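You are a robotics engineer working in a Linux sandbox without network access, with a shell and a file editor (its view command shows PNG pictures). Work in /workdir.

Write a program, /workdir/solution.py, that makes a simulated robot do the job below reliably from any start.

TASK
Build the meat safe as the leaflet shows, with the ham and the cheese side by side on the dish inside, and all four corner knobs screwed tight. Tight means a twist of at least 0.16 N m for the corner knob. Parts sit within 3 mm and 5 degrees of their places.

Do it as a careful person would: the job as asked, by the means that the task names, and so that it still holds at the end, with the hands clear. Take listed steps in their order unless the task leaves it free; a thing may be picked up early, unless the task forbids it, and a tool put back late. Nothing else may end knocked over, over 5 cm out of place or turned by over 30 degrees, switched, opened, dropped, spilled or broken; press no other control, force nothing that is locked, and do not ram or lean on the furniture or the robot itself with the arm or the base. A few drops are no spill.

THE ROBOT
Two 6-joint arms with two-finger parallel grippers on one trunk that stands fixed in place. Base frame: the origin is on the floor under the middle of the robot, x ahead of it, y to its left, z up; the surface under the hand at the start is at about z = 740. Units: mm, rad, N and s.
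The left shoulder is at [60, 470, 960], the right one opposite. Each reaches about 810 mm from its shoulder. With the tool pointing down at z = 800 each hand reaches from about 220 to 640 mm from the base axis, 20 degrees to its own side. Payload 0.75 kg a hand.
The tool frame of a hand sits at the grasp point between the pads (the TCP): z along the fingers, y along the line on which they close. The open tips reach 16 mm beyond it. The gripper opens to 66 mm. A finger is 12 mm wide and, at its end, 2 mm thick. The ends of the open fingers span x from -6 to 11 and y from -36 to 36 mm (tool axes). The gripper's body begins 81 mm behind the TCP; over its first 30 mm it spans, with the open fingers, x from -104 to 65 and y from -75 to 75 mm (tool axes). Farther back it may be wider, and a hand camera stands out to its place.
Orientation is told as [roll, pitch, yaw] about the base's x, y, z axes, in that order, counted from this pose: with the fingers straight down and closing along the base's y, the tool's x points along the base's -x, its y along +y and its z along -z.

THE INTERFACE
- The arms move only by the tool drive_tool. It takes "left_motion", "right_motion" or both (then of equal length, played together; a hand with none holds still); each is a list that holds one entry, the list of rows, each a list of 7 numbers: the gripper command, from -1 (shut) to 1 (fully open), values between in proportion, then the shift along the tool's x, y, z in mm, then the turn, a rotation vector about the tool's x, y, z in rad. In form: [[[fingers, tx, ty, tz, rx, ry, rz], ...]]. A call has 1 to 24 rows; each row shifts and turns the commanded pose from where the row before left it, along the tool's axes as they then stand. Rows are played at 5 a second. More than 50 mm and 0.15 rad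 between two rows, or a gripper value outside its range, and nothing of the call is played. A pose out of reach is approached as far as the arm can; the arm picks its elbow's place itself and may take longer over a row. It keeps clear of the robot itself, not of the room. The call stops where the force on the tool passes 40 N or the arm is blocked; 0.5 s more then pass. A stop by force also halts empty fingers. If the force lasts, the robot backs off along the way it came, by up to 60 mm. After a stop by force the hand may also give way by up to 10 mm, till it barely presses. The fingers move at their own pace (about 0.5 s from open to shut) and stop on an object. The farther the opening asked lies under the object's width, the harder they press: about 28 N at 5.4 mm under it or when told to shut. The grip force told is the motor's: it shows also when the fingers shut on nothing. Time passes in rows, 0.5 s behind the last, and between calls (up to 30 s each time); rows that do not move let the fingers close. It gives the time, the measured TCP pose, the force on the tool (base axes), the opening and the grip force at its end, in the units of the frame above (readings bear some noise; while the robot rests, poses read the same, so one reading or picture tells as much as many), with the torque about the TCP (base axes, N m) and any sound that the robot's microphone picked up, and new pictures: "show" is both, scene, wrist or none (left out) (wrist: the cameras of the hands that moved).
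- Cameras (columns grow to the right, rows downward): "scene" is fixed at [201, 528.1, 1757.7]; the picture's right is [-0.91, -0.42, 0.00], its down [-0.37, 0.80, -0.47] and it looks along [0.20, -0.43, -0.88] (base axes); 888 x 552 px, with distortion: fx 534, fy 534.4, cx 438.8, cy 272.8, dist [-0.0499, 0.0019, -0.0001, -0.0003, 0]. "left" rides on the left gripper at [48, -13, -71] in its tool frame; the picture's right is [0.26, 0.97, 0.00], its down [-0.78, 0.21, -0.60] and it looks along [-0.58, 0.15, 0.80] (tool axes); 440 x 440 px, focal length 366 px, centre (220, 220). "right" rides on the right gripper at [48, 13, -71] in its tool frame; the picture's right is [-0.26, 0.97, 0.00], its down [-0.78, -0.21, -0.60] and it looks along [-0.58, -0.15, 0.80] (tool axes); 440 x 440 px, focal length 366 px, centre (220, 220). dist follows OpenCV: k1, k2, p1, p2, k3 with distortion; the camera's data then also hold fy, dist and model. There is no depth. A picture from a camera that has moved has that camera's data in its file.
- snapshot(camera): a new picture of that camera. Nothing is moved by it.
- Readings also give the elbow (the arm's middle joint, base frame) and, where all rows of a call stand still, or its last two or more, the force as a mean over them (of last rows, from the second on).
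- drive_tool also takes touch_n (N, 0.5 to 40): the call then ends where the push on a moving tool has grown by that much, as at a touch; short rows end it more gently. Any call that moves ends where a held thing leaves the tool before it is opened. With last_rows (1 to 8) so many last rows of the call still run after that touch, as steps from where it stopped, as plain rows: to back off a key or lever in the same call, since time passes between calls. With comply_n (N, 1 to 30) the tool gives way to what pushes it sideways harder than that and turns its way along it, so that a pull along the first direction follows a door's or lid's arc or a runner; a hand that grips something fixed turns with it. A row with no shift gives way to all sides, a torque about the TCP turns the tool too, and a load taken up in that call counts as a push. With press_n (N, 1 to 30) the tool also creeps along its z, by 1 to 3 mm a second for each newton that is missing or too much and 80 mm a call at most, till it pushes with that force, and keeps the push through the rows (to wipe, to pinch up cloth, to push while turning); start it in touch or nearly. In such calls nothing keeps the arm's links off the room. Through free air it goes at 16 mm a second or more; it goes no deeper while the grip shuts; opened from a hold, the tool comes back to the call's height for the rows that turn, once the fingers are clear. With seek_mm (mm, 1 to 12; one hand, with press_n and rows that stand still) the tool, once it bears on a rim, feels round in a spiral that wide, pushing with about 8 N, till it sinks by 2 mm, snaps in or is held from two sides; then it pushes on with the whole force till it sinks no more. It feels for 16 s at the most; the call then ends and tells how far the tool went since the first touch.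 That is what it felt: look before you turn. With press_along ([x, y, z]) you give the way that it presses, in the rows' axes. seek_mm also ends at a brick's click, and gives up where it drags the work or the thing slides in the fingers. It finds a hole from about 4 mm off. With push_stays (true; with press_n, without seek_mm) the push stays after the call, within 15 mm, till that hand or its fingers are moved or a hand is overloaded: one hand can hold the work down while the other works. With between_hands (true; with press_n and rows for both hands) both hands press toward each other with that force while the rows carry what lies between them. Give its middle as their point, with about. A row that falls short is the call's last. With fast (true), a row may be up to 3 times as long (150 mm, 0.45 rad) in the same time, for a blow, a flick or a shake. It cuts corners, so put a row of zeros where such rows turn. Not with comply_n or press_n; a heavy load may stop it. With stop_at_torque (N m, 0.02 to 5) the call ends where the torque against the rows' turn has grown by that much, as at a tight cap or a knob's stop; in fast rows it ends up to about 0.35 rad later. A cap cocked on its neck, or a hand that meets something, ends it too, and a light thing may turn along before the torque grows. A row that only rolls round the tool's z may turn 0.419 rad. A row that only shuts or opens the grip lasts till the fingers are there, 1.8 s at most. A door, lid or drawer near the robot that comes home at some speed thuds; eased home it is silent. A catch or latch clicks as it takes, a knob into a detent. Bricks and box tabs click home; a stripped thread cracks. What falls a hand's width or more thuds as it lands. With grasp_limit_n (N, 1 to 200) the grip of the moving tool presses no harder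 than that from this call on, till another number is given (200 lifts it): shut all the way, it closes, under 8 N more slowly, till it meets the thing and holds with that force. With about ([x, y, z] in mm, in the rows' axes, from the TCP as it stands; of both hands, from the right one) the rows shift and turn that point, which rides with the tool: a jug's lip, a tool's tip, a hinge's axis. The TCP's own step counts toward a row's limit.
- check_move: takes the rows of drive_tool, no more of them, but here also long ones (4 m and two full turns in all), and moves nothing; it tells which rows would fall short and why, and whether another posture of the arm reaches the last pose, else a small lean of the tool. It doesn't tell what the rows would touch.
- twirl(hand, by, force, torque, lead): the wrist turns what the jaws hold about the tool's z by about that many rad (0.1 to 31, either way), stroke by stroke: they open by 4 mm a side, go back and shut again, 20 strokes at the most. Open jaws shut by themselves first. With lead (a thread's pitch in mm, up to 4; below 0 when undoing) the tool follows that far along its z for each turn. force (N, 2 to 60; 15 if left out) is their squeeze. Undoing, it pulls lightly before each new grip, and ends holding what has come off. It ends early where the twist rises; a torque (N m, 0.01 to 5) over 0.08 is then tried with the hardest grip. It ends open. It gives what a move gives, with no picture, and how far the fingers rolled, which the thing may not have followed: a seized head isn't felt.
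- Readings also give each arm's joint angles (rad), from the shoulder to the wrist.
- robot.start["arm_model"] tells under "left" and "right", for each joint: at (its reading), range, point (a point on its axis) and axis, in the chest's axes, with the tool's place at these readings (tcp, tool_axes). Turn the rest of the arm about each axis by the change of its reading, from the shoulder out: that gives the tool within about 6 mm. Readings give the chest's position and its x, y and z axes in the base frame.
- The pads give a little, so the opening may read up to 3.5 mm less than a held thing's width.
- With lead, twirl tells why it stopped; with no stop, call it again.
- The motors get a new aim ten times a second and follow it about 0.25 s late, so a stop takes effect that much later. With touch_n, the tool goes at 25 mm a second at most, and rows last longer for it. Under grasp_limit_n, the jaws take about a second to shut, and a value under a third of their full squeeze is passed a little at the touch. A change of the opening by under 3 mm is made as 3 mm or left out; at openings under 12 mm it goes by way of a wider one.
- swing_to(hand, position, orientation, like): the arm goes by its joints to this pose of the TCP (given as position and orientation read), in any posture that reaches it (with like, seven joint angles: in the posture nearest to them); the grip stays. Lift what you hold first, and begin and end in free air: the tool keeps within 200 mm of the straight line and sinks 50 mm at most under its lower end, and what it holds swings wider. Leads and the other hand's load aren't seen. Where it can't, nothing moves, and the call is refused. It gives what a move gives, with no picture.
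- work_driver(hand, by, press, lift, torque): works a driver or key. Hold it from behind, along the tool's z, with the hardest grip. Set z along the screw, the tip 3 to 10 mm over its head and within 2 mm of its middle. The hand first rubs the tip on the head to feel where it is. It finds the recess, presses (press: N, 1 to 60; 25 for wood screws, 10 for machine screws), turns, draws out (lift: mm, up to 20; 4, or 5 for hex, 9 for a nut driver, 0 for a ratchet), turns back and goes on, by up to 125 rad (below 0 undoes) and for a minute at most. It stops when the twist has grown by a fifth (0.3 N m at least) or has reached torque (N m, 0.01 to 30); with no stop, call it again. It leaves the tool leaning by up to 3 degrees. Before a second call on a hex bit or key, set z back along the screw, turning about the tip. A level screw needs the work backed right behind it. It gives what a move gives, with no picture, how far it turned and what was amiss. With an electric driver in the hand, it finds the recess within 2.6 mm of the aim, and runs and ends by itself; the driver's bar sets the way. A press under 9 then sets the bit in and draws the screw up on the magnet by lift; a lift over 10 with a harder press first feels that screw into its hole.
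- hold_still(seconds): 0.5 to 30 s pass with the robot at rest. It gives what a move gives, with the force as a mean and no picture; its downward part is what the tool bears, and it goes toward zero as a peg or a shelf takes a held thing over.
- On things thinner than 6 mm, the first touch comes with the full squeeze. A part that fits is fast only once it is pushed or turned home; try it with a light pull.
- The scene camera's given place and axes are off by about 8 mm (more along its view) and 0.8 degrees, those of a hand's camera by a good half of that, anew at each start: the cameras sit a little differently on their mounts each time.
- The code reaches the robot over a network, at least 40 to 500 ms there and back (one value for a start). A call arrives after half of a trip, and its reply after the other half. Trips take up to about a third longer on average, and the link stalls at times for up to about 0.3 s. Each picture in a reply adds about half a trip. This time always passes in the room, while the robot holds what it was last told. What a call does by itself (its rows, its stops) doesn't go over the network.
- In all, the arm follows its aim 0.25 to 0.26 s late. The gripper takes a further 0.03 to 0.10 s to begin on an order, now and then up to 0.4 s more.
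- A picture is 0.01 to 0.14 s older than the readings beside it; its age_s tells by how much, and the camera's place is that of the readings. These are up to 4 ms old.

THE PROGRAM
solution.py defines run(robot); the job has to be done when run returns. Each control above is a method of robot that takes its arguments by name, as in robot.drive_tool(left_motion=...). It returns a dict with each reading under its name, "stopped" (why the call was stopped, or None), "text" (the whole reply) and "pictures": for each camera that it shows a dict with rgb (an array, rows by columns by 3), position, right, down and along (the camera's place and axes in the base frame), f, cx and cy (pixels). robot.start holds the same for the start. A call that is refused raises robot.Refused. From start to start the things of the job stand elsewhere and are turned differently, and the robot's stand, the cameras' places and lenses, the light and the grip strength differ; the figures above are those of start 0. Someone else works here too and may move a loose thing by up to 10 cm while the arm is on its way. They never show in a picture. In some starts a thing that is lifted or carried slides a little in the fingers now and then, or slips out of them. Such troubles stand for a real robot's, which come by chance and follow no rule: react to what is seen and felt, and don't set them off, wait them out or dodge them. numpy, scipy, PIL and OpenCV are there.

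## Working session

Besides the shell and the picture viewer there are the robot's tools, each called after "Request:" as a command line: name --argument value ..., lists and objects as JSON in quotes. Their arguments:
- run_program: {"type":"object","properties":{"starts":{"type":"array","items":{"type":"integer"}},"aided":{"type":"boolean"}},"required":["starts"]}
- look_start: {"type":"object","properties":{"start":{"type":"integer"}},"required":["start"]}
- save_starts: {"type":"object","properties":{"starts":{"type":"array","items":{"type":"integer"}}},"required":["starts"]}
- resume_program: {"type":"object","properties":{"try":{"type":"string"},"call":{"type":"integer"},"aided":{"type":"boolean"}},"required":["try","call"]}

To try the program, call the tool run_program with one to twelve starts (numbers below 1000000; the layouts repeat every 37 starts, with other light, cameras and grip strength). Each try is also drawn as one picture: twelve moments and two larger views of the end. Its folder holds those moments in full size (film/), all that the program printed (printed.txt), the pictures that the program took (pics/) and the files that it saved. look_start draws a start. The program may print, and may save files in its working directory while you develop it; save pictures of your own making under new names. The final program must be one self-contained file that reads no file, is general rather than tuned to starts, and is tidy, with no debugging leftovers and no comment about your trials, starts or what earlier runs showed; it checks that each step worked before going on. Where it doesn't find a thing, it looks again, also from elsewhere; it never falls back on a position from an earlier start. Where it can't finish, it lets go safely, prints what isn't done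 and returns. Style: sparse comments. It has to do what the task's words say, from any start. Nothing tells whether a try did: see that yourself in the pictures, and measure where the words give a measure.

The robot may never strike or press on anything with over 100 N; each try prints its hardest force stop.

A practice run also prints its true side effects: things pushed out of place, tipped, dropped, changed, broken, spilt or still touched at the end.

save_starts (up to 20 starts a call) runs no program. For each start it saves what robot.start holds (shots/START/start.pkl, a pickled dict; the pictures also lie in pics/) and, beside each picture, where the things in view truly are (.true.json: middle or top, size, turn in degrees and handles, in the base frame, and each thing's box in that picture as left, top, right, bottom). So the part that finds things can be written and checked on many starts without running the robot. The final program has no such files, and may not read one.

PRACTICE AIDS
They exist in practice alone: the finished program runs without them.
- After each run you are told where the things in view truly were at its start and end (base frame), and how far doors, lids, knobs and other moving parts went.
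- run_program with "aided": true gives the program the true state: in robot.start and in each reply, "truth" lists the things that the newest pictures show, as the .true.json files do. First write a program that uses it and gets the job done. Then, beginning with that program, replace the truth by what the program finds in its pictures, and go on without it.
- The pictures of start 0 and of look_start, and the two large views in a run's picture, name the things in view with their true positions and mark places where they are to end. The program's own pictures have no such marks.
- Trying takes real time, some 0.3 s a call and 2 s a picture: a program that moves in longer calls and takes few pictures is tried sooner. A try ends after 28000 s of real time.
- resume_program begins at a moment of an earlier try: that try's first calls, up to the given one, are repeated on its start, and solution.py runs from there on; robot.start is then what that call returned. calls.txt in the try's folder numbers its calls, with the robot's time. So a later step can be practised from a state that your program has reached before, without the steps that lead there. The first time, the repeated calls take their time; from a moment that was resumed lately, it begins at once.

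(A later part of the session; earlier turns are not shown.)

View /workdir/v/s.png

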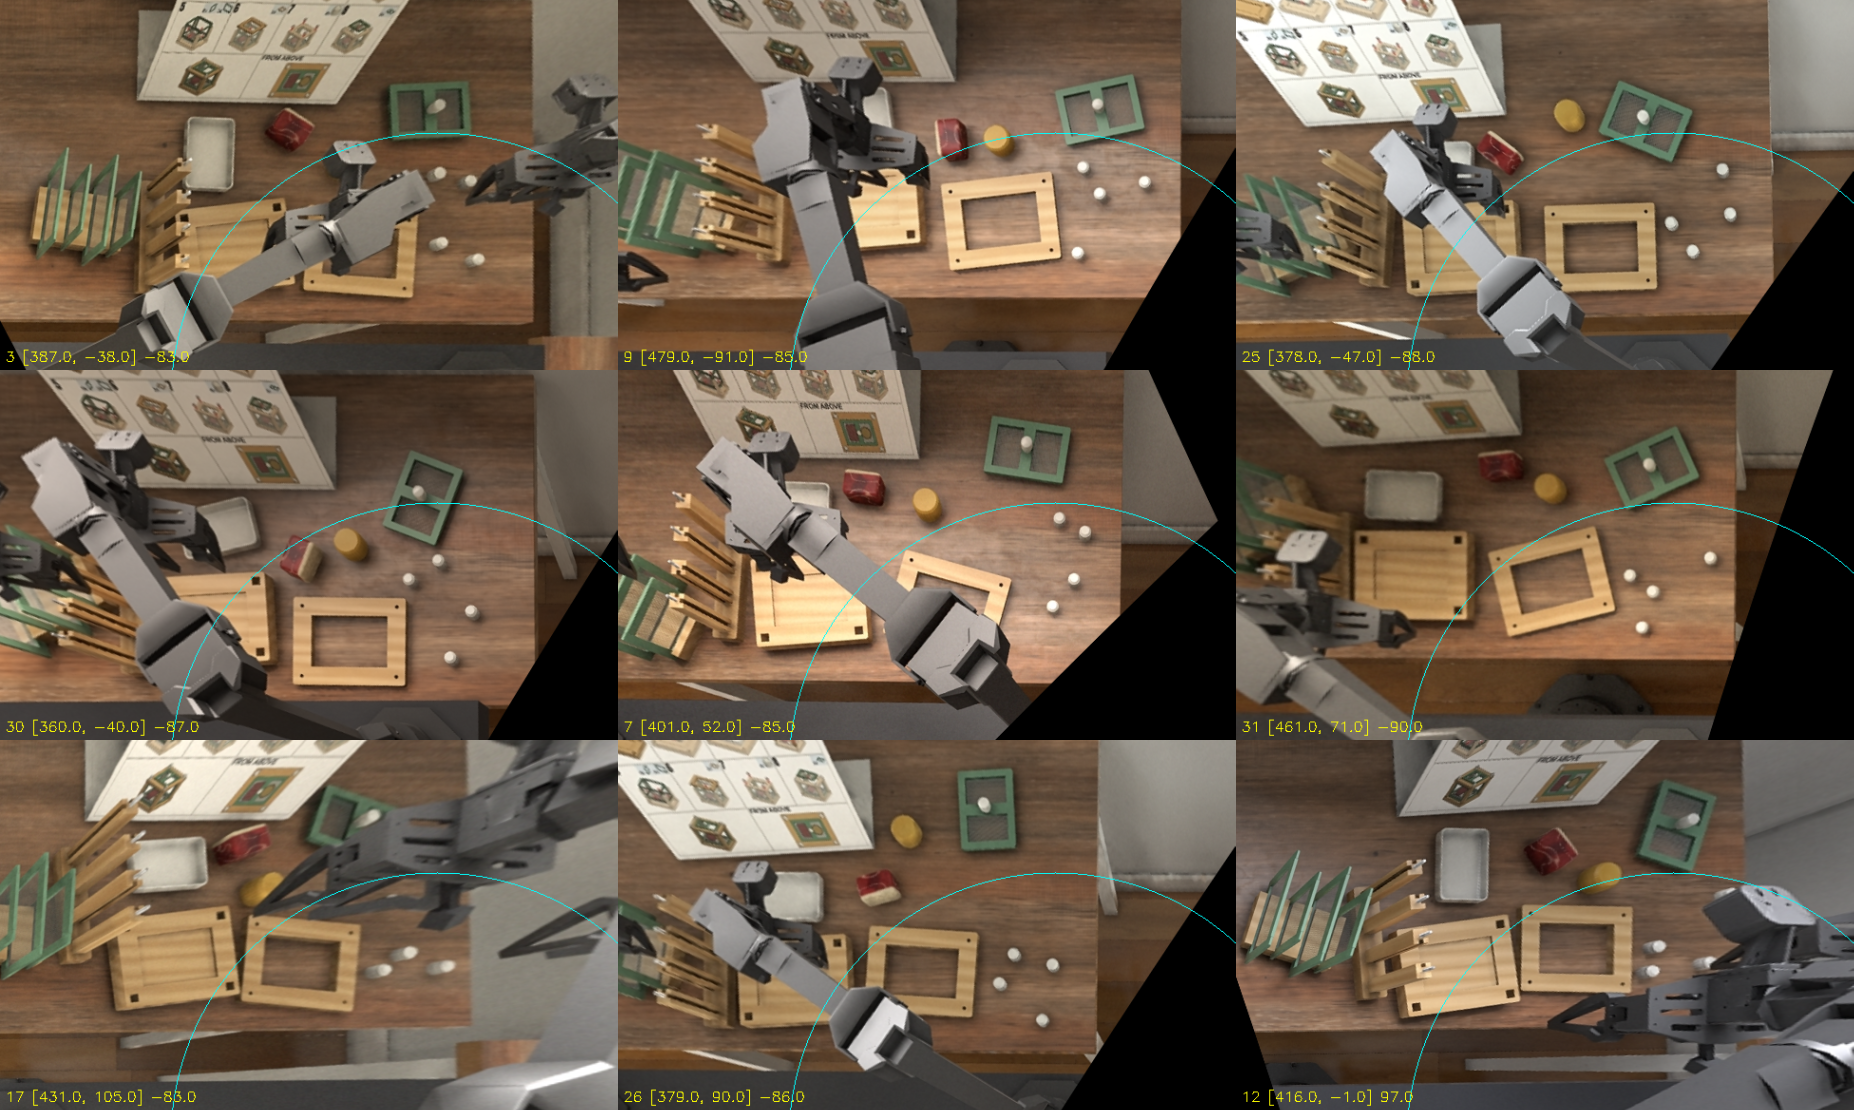

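```bash
cd /workdir && ls && wc -l src/* && cat mk.sh && cat src/dev.py && cat exp6.py
```

```text
a1.py
a2.py
a3.py
a4.py
c1.py
c2.py
cal1.pkl
cal1.py
cal2.py
cal3.py
cal4.py
ev.py
exp1.py
exp2.py
exp3.py
exp4.py
exp5.py
exp6.py
exp7.py
exp8.py
fr1.py
kin0.py
lay.py
lib0.py
m1.py
m2.py
m3.py
m4.py
m5.py
mk.sh
montage.py
off.py
pics
pl1.py
plot.py
runs
s1.py
s2.py
shots
solution.py
src
start0
t1.py
t2.py
t3.py
t4.py
v
vw.py
  128 src/10_math.py
  189 src/20_arm.py
  319 src/30_vision.py
  171 src/40_parts.py
   59 src/50_calib.py
  139 src/60_rig.py
  146 src/70_survey.py
  118 src/75_plan.py
  248 src/80_handle.py
   39 src/85_job.py
   65 src/dev.py
 1621 total
#!/bin/bash
cd /workdir; cat src/[1-9]*.py src/dev.py $1 > solution.py; python3 -c "import ast;ast.parse(open('solution.py').read())"


# ---------------------------------------------------------------- dev
import pickle, time, os, io, sys, traceback
np.set_printoptions(suppress=True, precision=2, linewidth=170)
LOG = open('log.txt', 'w')
def note(*a, **k): print(*a, **k, file=LOG, flush=True)
def deg(T): return untwist(T) * (1, 1, 1, 57.3, 57.3, 57.3)
VIEWS = []
CALLS = [0]
LAST = {}
_call = Rig.call
def call(self, control, **a):
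    r = _call(self, control, **a)
    CALLS[0] += 1
    LAST['reply'] = r
    if r.get('stopped'): note('   STOP', CALLS[0], control, r['stopped'])
    return r
Rig.call = call
_look = Rig.look
def look(self, arm):
    v = _look(self, arm)
    names = [f.name for f in traceback.extract_stack()[:-1] if f.name not in ('observe', 'run', '<module>', 'wrapped')]
    VIEWS.append(dict(rgb=v.rgb, T=v.T, side=arm.side, q=arm.q.copy(), tag='/'.join(names[-2:]), call=CALLS[0], truth=LAST['reply'].get('truth'),
                      hands=[(a.tool(), a.width) for a in self.arms], mount=arm.mount, errors=arm.errors.copy(), blockers=v.blockers,
                      things=[(t.name, t.shape.solid[0, 0, 4], t.T.copy()) for t in self.world]))
    v.index = len(VIEWS) - 1
    return v
Rig.look = look
SERVO = []
_follow = Arm.follow
def follow(self, way, rest=0, free=True):
    rec = dict(side=self.side, q0=self.q.copy(), cmd0=self.cmd.copy(), way=np.array(way), rest=rest, free=free, held=self.held and self.held.name, synced=self.synced, bias=self.bias.copy(), band=self.band.copy(),
               who=traceback.extract_stack()[-2].name, call=CALLS[0])
    _follow(self, way, rest, free)
    SERVO.append(dict(rec, q=self.q.copy(), cmd=self.cmd.copy(), force=self.force.copy()))
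Arm.follow = follow
def dump():
    pickle.dump(SERVO, open('servo.pkl', 'wb'))
    pickle.dump(VIEWS, open('views.pkl', 'wb'))
def show(T): return f"{T[:3,3].round(1)} yaw {np.degrees(yaw_of(T)):.1f} lean {np.degrees(lean_of(T)):.1f}"
class _P(pickle.Pickler):
    def persistent_id(self, o):
        if isinstance(o, type) and globals().get(o.__name__) is o: return o.__name__
        if o is LAST.get('robot'): return 'ROBOT'
class _U(pickle.Unpickler):
    def persistent_load(self, k): return LAST.get('robot') if k == 'ROBOT' else globals()[k]
def save(job, name):
    _P(open(f'ck_{name}.pkl', 'wb')).dump((job, CALLS[0])); note(f'CHECKPOINT {name} call {CALLS[0]} cpu {time.process_time():.0f}')
def restore(path):
    job, CALLS[0] = _U(open(path, 'rb')).load()
    return job

def steps(robot, todo, ck=None):
    LAST['robot'] = robot
    job = restore(ck) if ck else Job(robot)
    try:
        for step in todo:
            getattr(job, step[0])(*step[1:])
            save(job, '_'.join(map(str, step)))
    except Failed as e: print('FAILED', step, e); note('FAILED', e); traceback.print_exc(file=LOG); LOG.flush()
    finally:
        dump()
ALL = [('survey',), ('set_dish',), ('set_ham',), ('set_cheese',), ('set_post', 2), ('set_post', 3), ('set_post', 1), ('set_post', 0),
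       ('set_panel', 3), ('set_panel', 2), ('set_panel', 0), ('set_panel', 1), ('set_frame',)]

def run(robot):
    steps(robot, ALL)
```

```bash
cd /workdir && cat src/10_math.py src/20_arm.py
```

```text
"""Builds the meat safe with both arms. Units: mm, rad, N; poses are 4x4 matrices."""
import collections
import itertools

import cv2
import numpy as np
from scipy.optimize import least_squares
from scipy.spatial.transform import Rotation

inv = np.linalg.inv
norm = np.linalg.norm
rad = np.radians
TABLE = 740.0
DOWN = np.diag([-1.0, 1.0, -1.0])


class Failed(Exception):
    """A step could not be done."""


class Stopped(Failed):
    """The robot ended a move early."""


# ---------------------------------------------------------------- geometry

def rot_x(a):
    c, s = np.cos(a), np.sin(a)
    return np.array([[1, 0, 0], [0, c, -s], [0, s, c]])


def rot_y(a):
    c, s = np.cos(a), np.sin(a)
    return np.array([[c, 0, s], [0, 1, 0], [-s, 0, c]])


def rot_z(a):
    c, s = np.cos(a), np.sin(a)
    return np.array([[c, -s, 0], [s, c, 0], [0, 0, 1]])


def pose(p=(0, 0, 0), R=None):
    T = np.eye(4)
    T[:3, 3] = p
    if R is not None:
        T[:3, :3] = R
    return T


def flat(x, y, z, yaw=0.0):
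    return pose((x, y, z), rot_z(yaw))


def twist(v):
    return pose(v[:3], cv2.Rodrigues(np.array(v[3:6], float))[0])


def untwist(T):
    return np.r_[T[:3, 3], Rotation.from_matrix(T[:3, :3]).as_rotvec()]


def apply(T, points):
    return np.asarray(points, float) @ T[:3, :3].T + T[:3, 3]


def shifted(T, d):
    return pose(T[:3, 3] + d, T[:3, :3])


def raised(T, dz):
    return shifted(T, (0, 0, dz))


def blend(A, B, t):
    turn = untwist(inv(A) @ B)[3:]
    return pose(A[:3, 3] * (1 - t) + B[:3, 3] * t, A[:3, :3] @ cv2.Rodrigues(turn * t)[0])


def wrap(a, period=2 * np.pi):
    return (a + period / 2) % period - period / 2


def yaw_of(T):
    return np.arctan2(T[1, 0], T[0, 0])


def lean_of(T):
    return np.arccos(np.clip(T[2, 2], -1, 1))


def hand(p, yaw=0.0, tilt=0.0, roll=0.0):
    """Tool pose: fingers down, then tipped by tilt toward the heading yaw."""
    return pose(p, rot_z(yaw) @ rot_y(-tilt) @ rot_x(roll) @ DOWN)


def boxes(*corners):
    """Boxes given by their low and high corners, each as a 3x5 array of axes, middle and half sizes."""
    return np.array([np.c_[np.eye(3), np.add(a, b) / 2, np.abs(np.subtract(b, a)) / 2] for a, b in corners]).reshape(-1, 3, 5)


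def moved(T, B):
    out = np.concatenate([T[:3, :3] @ B[:, :, :4], B[:, :, 4:]], axis=2)
    out[:, :, 3] += T[:3, 3]
    return out


def gap(A, B, enough=60.0):
    """The least separation of any box of A from any of B; below zero where they overlap."""
    d = B[None, :, :, 3] - A[:, None, :, 3]
    rough = (np.abs(np.einsum("abi,bij->abj", d, B[:, :, :3])) - B[:, :, 4]).max(2) - norm(A[:, :, 4], axis=1)[:, None]
    i, j = np.nonzero(rough < enough)
    if not len(i):
        return enough
    a, b = A[i], B[j]
    u, v = a[:, :, :3].transpose(0, 2, 1), b[:, :, :3].transpose(0, 2, 1)
    axes = np.concatenate([u, v, np.cross(u[:, :, None], v[:, None]).reshape(-1, 9, 3) + 1e-9], axis=1)
    axes /= norm(axes, axis=2, keepdims=True)
    apart = np.abs(axes @ d[i, j][..., None]) - np.abs(axes @ a[:, :, :3]) @ a[:, :, 4:] - np.abs(axes @ b[:, :, :3]) @ b[:, :, 4:]
    return min(enough, apart.max(1).min())


def hidden(points, eye, B):
    """Which points the boxes hide from the eye."""
    start = np.einsum("pbi,bij->pbj", points[:, None] - B[:, :, 3], B[:, :, :3])
    ray = np.einsum("bi,bij->bj", eye - B[:, :, 3], B[:, :, :3]) - start + 1e-9
    a, b = (0.35 - B[:, :, 4] - start) / ray, (B[:, :, 4] - 0.35 - start) / ray
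    enter, leave = np.minimum(a, b).max(2), np.maximum(a, b).min(2)
    return ((enter < leave) & (leave > 0) & (enter < 1)).any(1)


# ---------------------------------------------------------------- arms

UPPER = np.array([59.55, 0.0, 300.0])
FOREARM = 300.0
TOOL = 199.8
OPEN = 66.0
LOW = np.array([-3.0, -1.7, 0.40, -2.9, 0.22, -2.99])
HIGH = np.array([3.0, 1.16, 3.0, 2.9, 2.14, 2.99])
SOFTNESS = np.array([0, 18, 33, 42, 40, 0]) * 1e-6
FINGER = boxes(((-7.5, 0, 16), (8.5, 4.5, 9)), ((-10.5, 0, 9), (10.5, 9, -3)), ((-15, 0, -3), (15, 15, -20)),
               ((-20, 0, -20), (20, 23, -40)), ((-25, 0, -40), (25, 31, -62)))
GRIPPER = boxes(((-22, -75, -60), (22, 75, -105)), ((35, -33, -62), (66, 33, -97)), ((-105, -25, -86), (-45, 25, -142)),
                ((-60, -34, -81), (50, 34, -135)), ((-34, -34, -135), (34, 34, -225)))
LIMB = boxes(((-32, -32, -20), (32, 32, FOREARM + 20)))


def fingers(opening):
    one = moved(pose((0, opening / 2, 0)), FINGER)
    return np.concatenate([one, moved(pose(R=np.diag([1.0, -1.0, 1.0])), one)])


class Arm:
    """One arm: its calibrated kinematics, and motion that allows for sag and joint friction."""

    def __init__(self, rig, side):
        self.rig, self.side = rig, side
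        model = rig.robot.start["arm_model"][side]
        self.shoulder = np.add(model["point"][1], (0, 0, round(rig.robot.start["chest position"][2])))
        self.sign = np.sign(model["axis"][0][2])
        self.read(rig.robot.start)
        picture = rig.robot.start["pictures"][side]
        self.nominal_mount = inv(self.forward(self.q)) @ camera_pose(picture)
        self.calibrate(np.zeros(17))
        self.bias = np.array([0, -8, 0, 0, 1, 0]) * 1e-3
        self.band = np.array([5, 11, 8.5, 3, 3, 5]) * 1e-3
        self.cmd = self.q + self.sag(self.q)
        self.synced = False
        self.opening = OPEN
        self.held = None
        self.reserved = boxes()

    def calibrate(self, v):
        """v: joint offsets (6), camera mount error (6), shift (3) and tilt (2) of the arm's foot."""
        self.errors = v
        self.mount = self.nominal_mount @ twist(v[6:12])
        self.root = pose(self.shoulder) @ twist(np.r_[v[12:17], 0]) @ pose(-self.shoulder)
        self.unroot = inv(self.root)

    def links(self, q):
        A = rot_z(self.sign * q[0]) @ rot_y(q[1])
        B = A @ rot_y(q[2])
        R = B @ rot_z(self.sign * q[3]) @ rot_y(q[4]) @ rot_z(self.sign * q[5])
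        elbow = self.shoulder + A @ UPPER
        wrist = elbow + B[:, 2] * FOREARM
        return pose(elbow, B), pose(wrist + R[:, 2] * TOOL, R)

    def forward(self, q):
        return self.links(q)[1]

    def body(self, q=None, opening=None, load=None):
        """Boxes round forearm, gripper and fingers, and round a load given in the tool's axes."""
        forearm, T = (self.root @ link for link in self.links((self.q if q is None else q) + self.errors[:6]))
        parts = [GRIPPER, fingers(self.width if opening is None else opening)] + ([] if load is None else [load])
        return np.concatenate([moved(forearm, LIMB), moved(T, np.concatenate(parts))])

    def inverse(self, T):
        w = T[:3, 3] - TOOL * T[:3, 2] - self.shoulder
        upper, kink = norm(UPPER), np.arctan2(UPPER[0], UPPER[2])
        c = (w @ w - upper ** 2 - FOREARM ** 2) / (2 * upper * FOREARM)
        if abs(c) >= 1:
            return None
        bend, waist = np.arccos(c), np.arctan2(w[1], w[0])
        lift = np.arctan2(norm(w[:2]), w[2]) - np.arctan2(FOREARM * np.sin(bend), upper + FOREARM * c)
        M = (rot_z(waist) @ rot_y(lift + bend)).T @ T[:3, :3]
        return np.array([self.sign * waist, lift - kink, bend + kink, self.sign * np.arctan2(M[1, 2], M[0, 2]),
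                         np.arccos(np.clip(M[2, 2], -1, 1)), self.sign * np.arctan2(M[2, 1], -M[2, 0])])

    def tool(self, q=None):
        """Where the TCP truly is at the readings q."""
        return self.root @ self.forward((self.q if q is None else q) + self.errors[:6])

    def joints(self, T, margin=0.0):
        """The readings at which the TCP truly is at T, or None if out of reach."""
        q = self.inverse(self.unroot @ T)
        if q is None:
            return None
        q = q - self.errors[:6]
        room = margin * np.array([0, 0.2, 1, 1, 1, 0.7])
        return q if np.all(q > LOW + room) and np.all(q < HIGH - room) else None

    def read(self, reply):
        side = self.side
        q = np.array(reply[side + "_joint angles"])[[0, 1, 3, 4, 5, 6]]
        told = pose(reply[side + "_position"], Rotation.from_euler("xyz", reply[side + "_orientation"]).as_matrix() @ DOWN)
        here = self.forward(q)
        weight = np.array([14, 14, 14, 2500, 2500, 2500])
        J = np.array([untwist(inv(here) @ self.forward(q + 1e-5 * e)) / 1e-5 * weight for e in np.eye(6)]).T
        self.q = q + np.linalg.solve(J.T @ J + 2500 ** 2 * np.eye(6), J.T @ (untwist(inv(here) @ told) * weight))
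        self.width = reply[side + "_grip_width"]
        self.force = np.array(reply[side + "_wrist_force"])

    def sag(self, q):
        """How far the command has to lie beyond q to bear the arm's weight."""
        rise = [self.forward(q + 1e-4 * e)[2, 3] for e in np.eye(6)] - self.forward(q)[2, 3]
        return self.bias + rise / 1e-4 * SOFTNESS

    def lose_sync(self):
        self.cmd, self.synced = self.q + self.sag(self.q), False

    def sync(self):
        """In free air, makes the commanded pose known again."""
        if not self.synced:
            self.swing(self.q)

    def swing(self, q):
        cmd = q + self.sag(q)
        T = self.forward(cmd)
        angles = Rotation.from_matrix(T[:3, :3] @ DOWN).as_euler("xyz")
        self.rig.call("swing_to", hand=self.side, position=T[:3, 3].tolist(), orientation=angles.tolist(),
                      like=np.insert(cmd, 2, 0).tolist())
        self.cmd, self.synced = cmd, True

    def play(self, cmds, rest=0, **options):
        """Drives through the commanded joint angles cmds, one row each."""
        grip = 2 * self.opening / OPEN - 1
        rows, T = [], self.forward(self.cmd)
        for cmd in cmds:
            goal = self.forward(cmd)
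            step = untwist(inv(T) @ goal)
            parts = int(max(norm(step[:3]) / 49, norm(step[3:]) / 0.148)) + 1
            way = [blend(T, goal, k / parts) for k in range(parts + 1)]
            rows += [[grip] + untwist(inv(a) @ b).tolist() for a, b in zip(way, way[1:])]
            T, self.cmd = goal, cmd
        rows += [[grip] + [0.0] * 6] * rest
        for k in range(0, len(rows), 24):
            reply = self.rig.call("drive_tool", **{self.side + "_motion": [rows[k:k + 24]]}, **options)
            if reply["stopped"]:
                self.lose_sync()
                raise Stopped(f"{self.side} arm stopped: {reply['stopped']}")

    def line(self, q, goal, step):
        """Joint angles along the straight way from q to the pose goal; None if the way leaves the arm's reach."""
        start = self.tool(q)
        gap = untwist(inv(start) @ goal)
        count = int(max(norm(gap[:3]) / step, norm(gap[3:]) / min(0.13, step / 150))) + 1
        way = [self.joints(blend(start, goal, k / count), -0.04) for k in range(1, count + 1)]
        if any(w is None for w in way) or np.abs(np.diff([q] + way, axis=0)).max() > 0.4:
            return None
        return way

    def follow(self, way, rest=0, free=True):
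        """Goes through the joint angles of way, leading each joint by its friction, which it learns in free air."""
        cmds, last = [], self.q
        lead = np.clip(self.cmd - self.q - self.sag(self.q), -self.band, self.band)
        for q in way:
            lead = np.clip(lead + 4 * (q - last), -self.band, self.band)
            cmds.append(q + self.sag(q) + lead)
            last = q
        self.play(cmds, rest)
        if free and self.synced and norm(self.tool()[:3, 3] - self.tool(last)[:3, 3]) < 14:
            miss = np.clip(last - self.q, -0.01, 0.01) * (np.abs(lead) > 0.95 * self.band)
            self.bias = self.bias + 0.2 * miss
            self.band = np.clip(self.band + 0.06 * miss * np.sign(lead), 0.001, 0.03)

    def move(self, *goals, step=25.0, rest=0, free=True):
        """Straight moves, step mm a row."""
        way = [self.q]
        for goal in goals:
            part = self.line(way[-1], goal, step)
            if part is None:
                raise Failed(f"{self.side} arm cannot reach {goal[:3, 3].round()}")
            way += part
        self.follow(way[1:], rest, free)

    def miss(self, goal, tip):
        """Shift and turn (base axes) that the point tip of the tool still lacks."""
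        T = self.tool()
        return apply(goal, tip) - apply(T, tip), untwist(pose(R=goal[:3, :3] @ T[:3, :3].T))[3:]

    def jaws(self, opening, force=200, rest=2):
        self.opening = float(np.clip(opening, 0, OPEN))
        self.play([], rest, grasp_limit_n=force)


def camera_pose(picture):
    u, _, vt = np.linalg.svd(np.array([picture["right"], picture["down"], picture["along"]], float).T)
    return pose(picture["position"], u @ vt)
```

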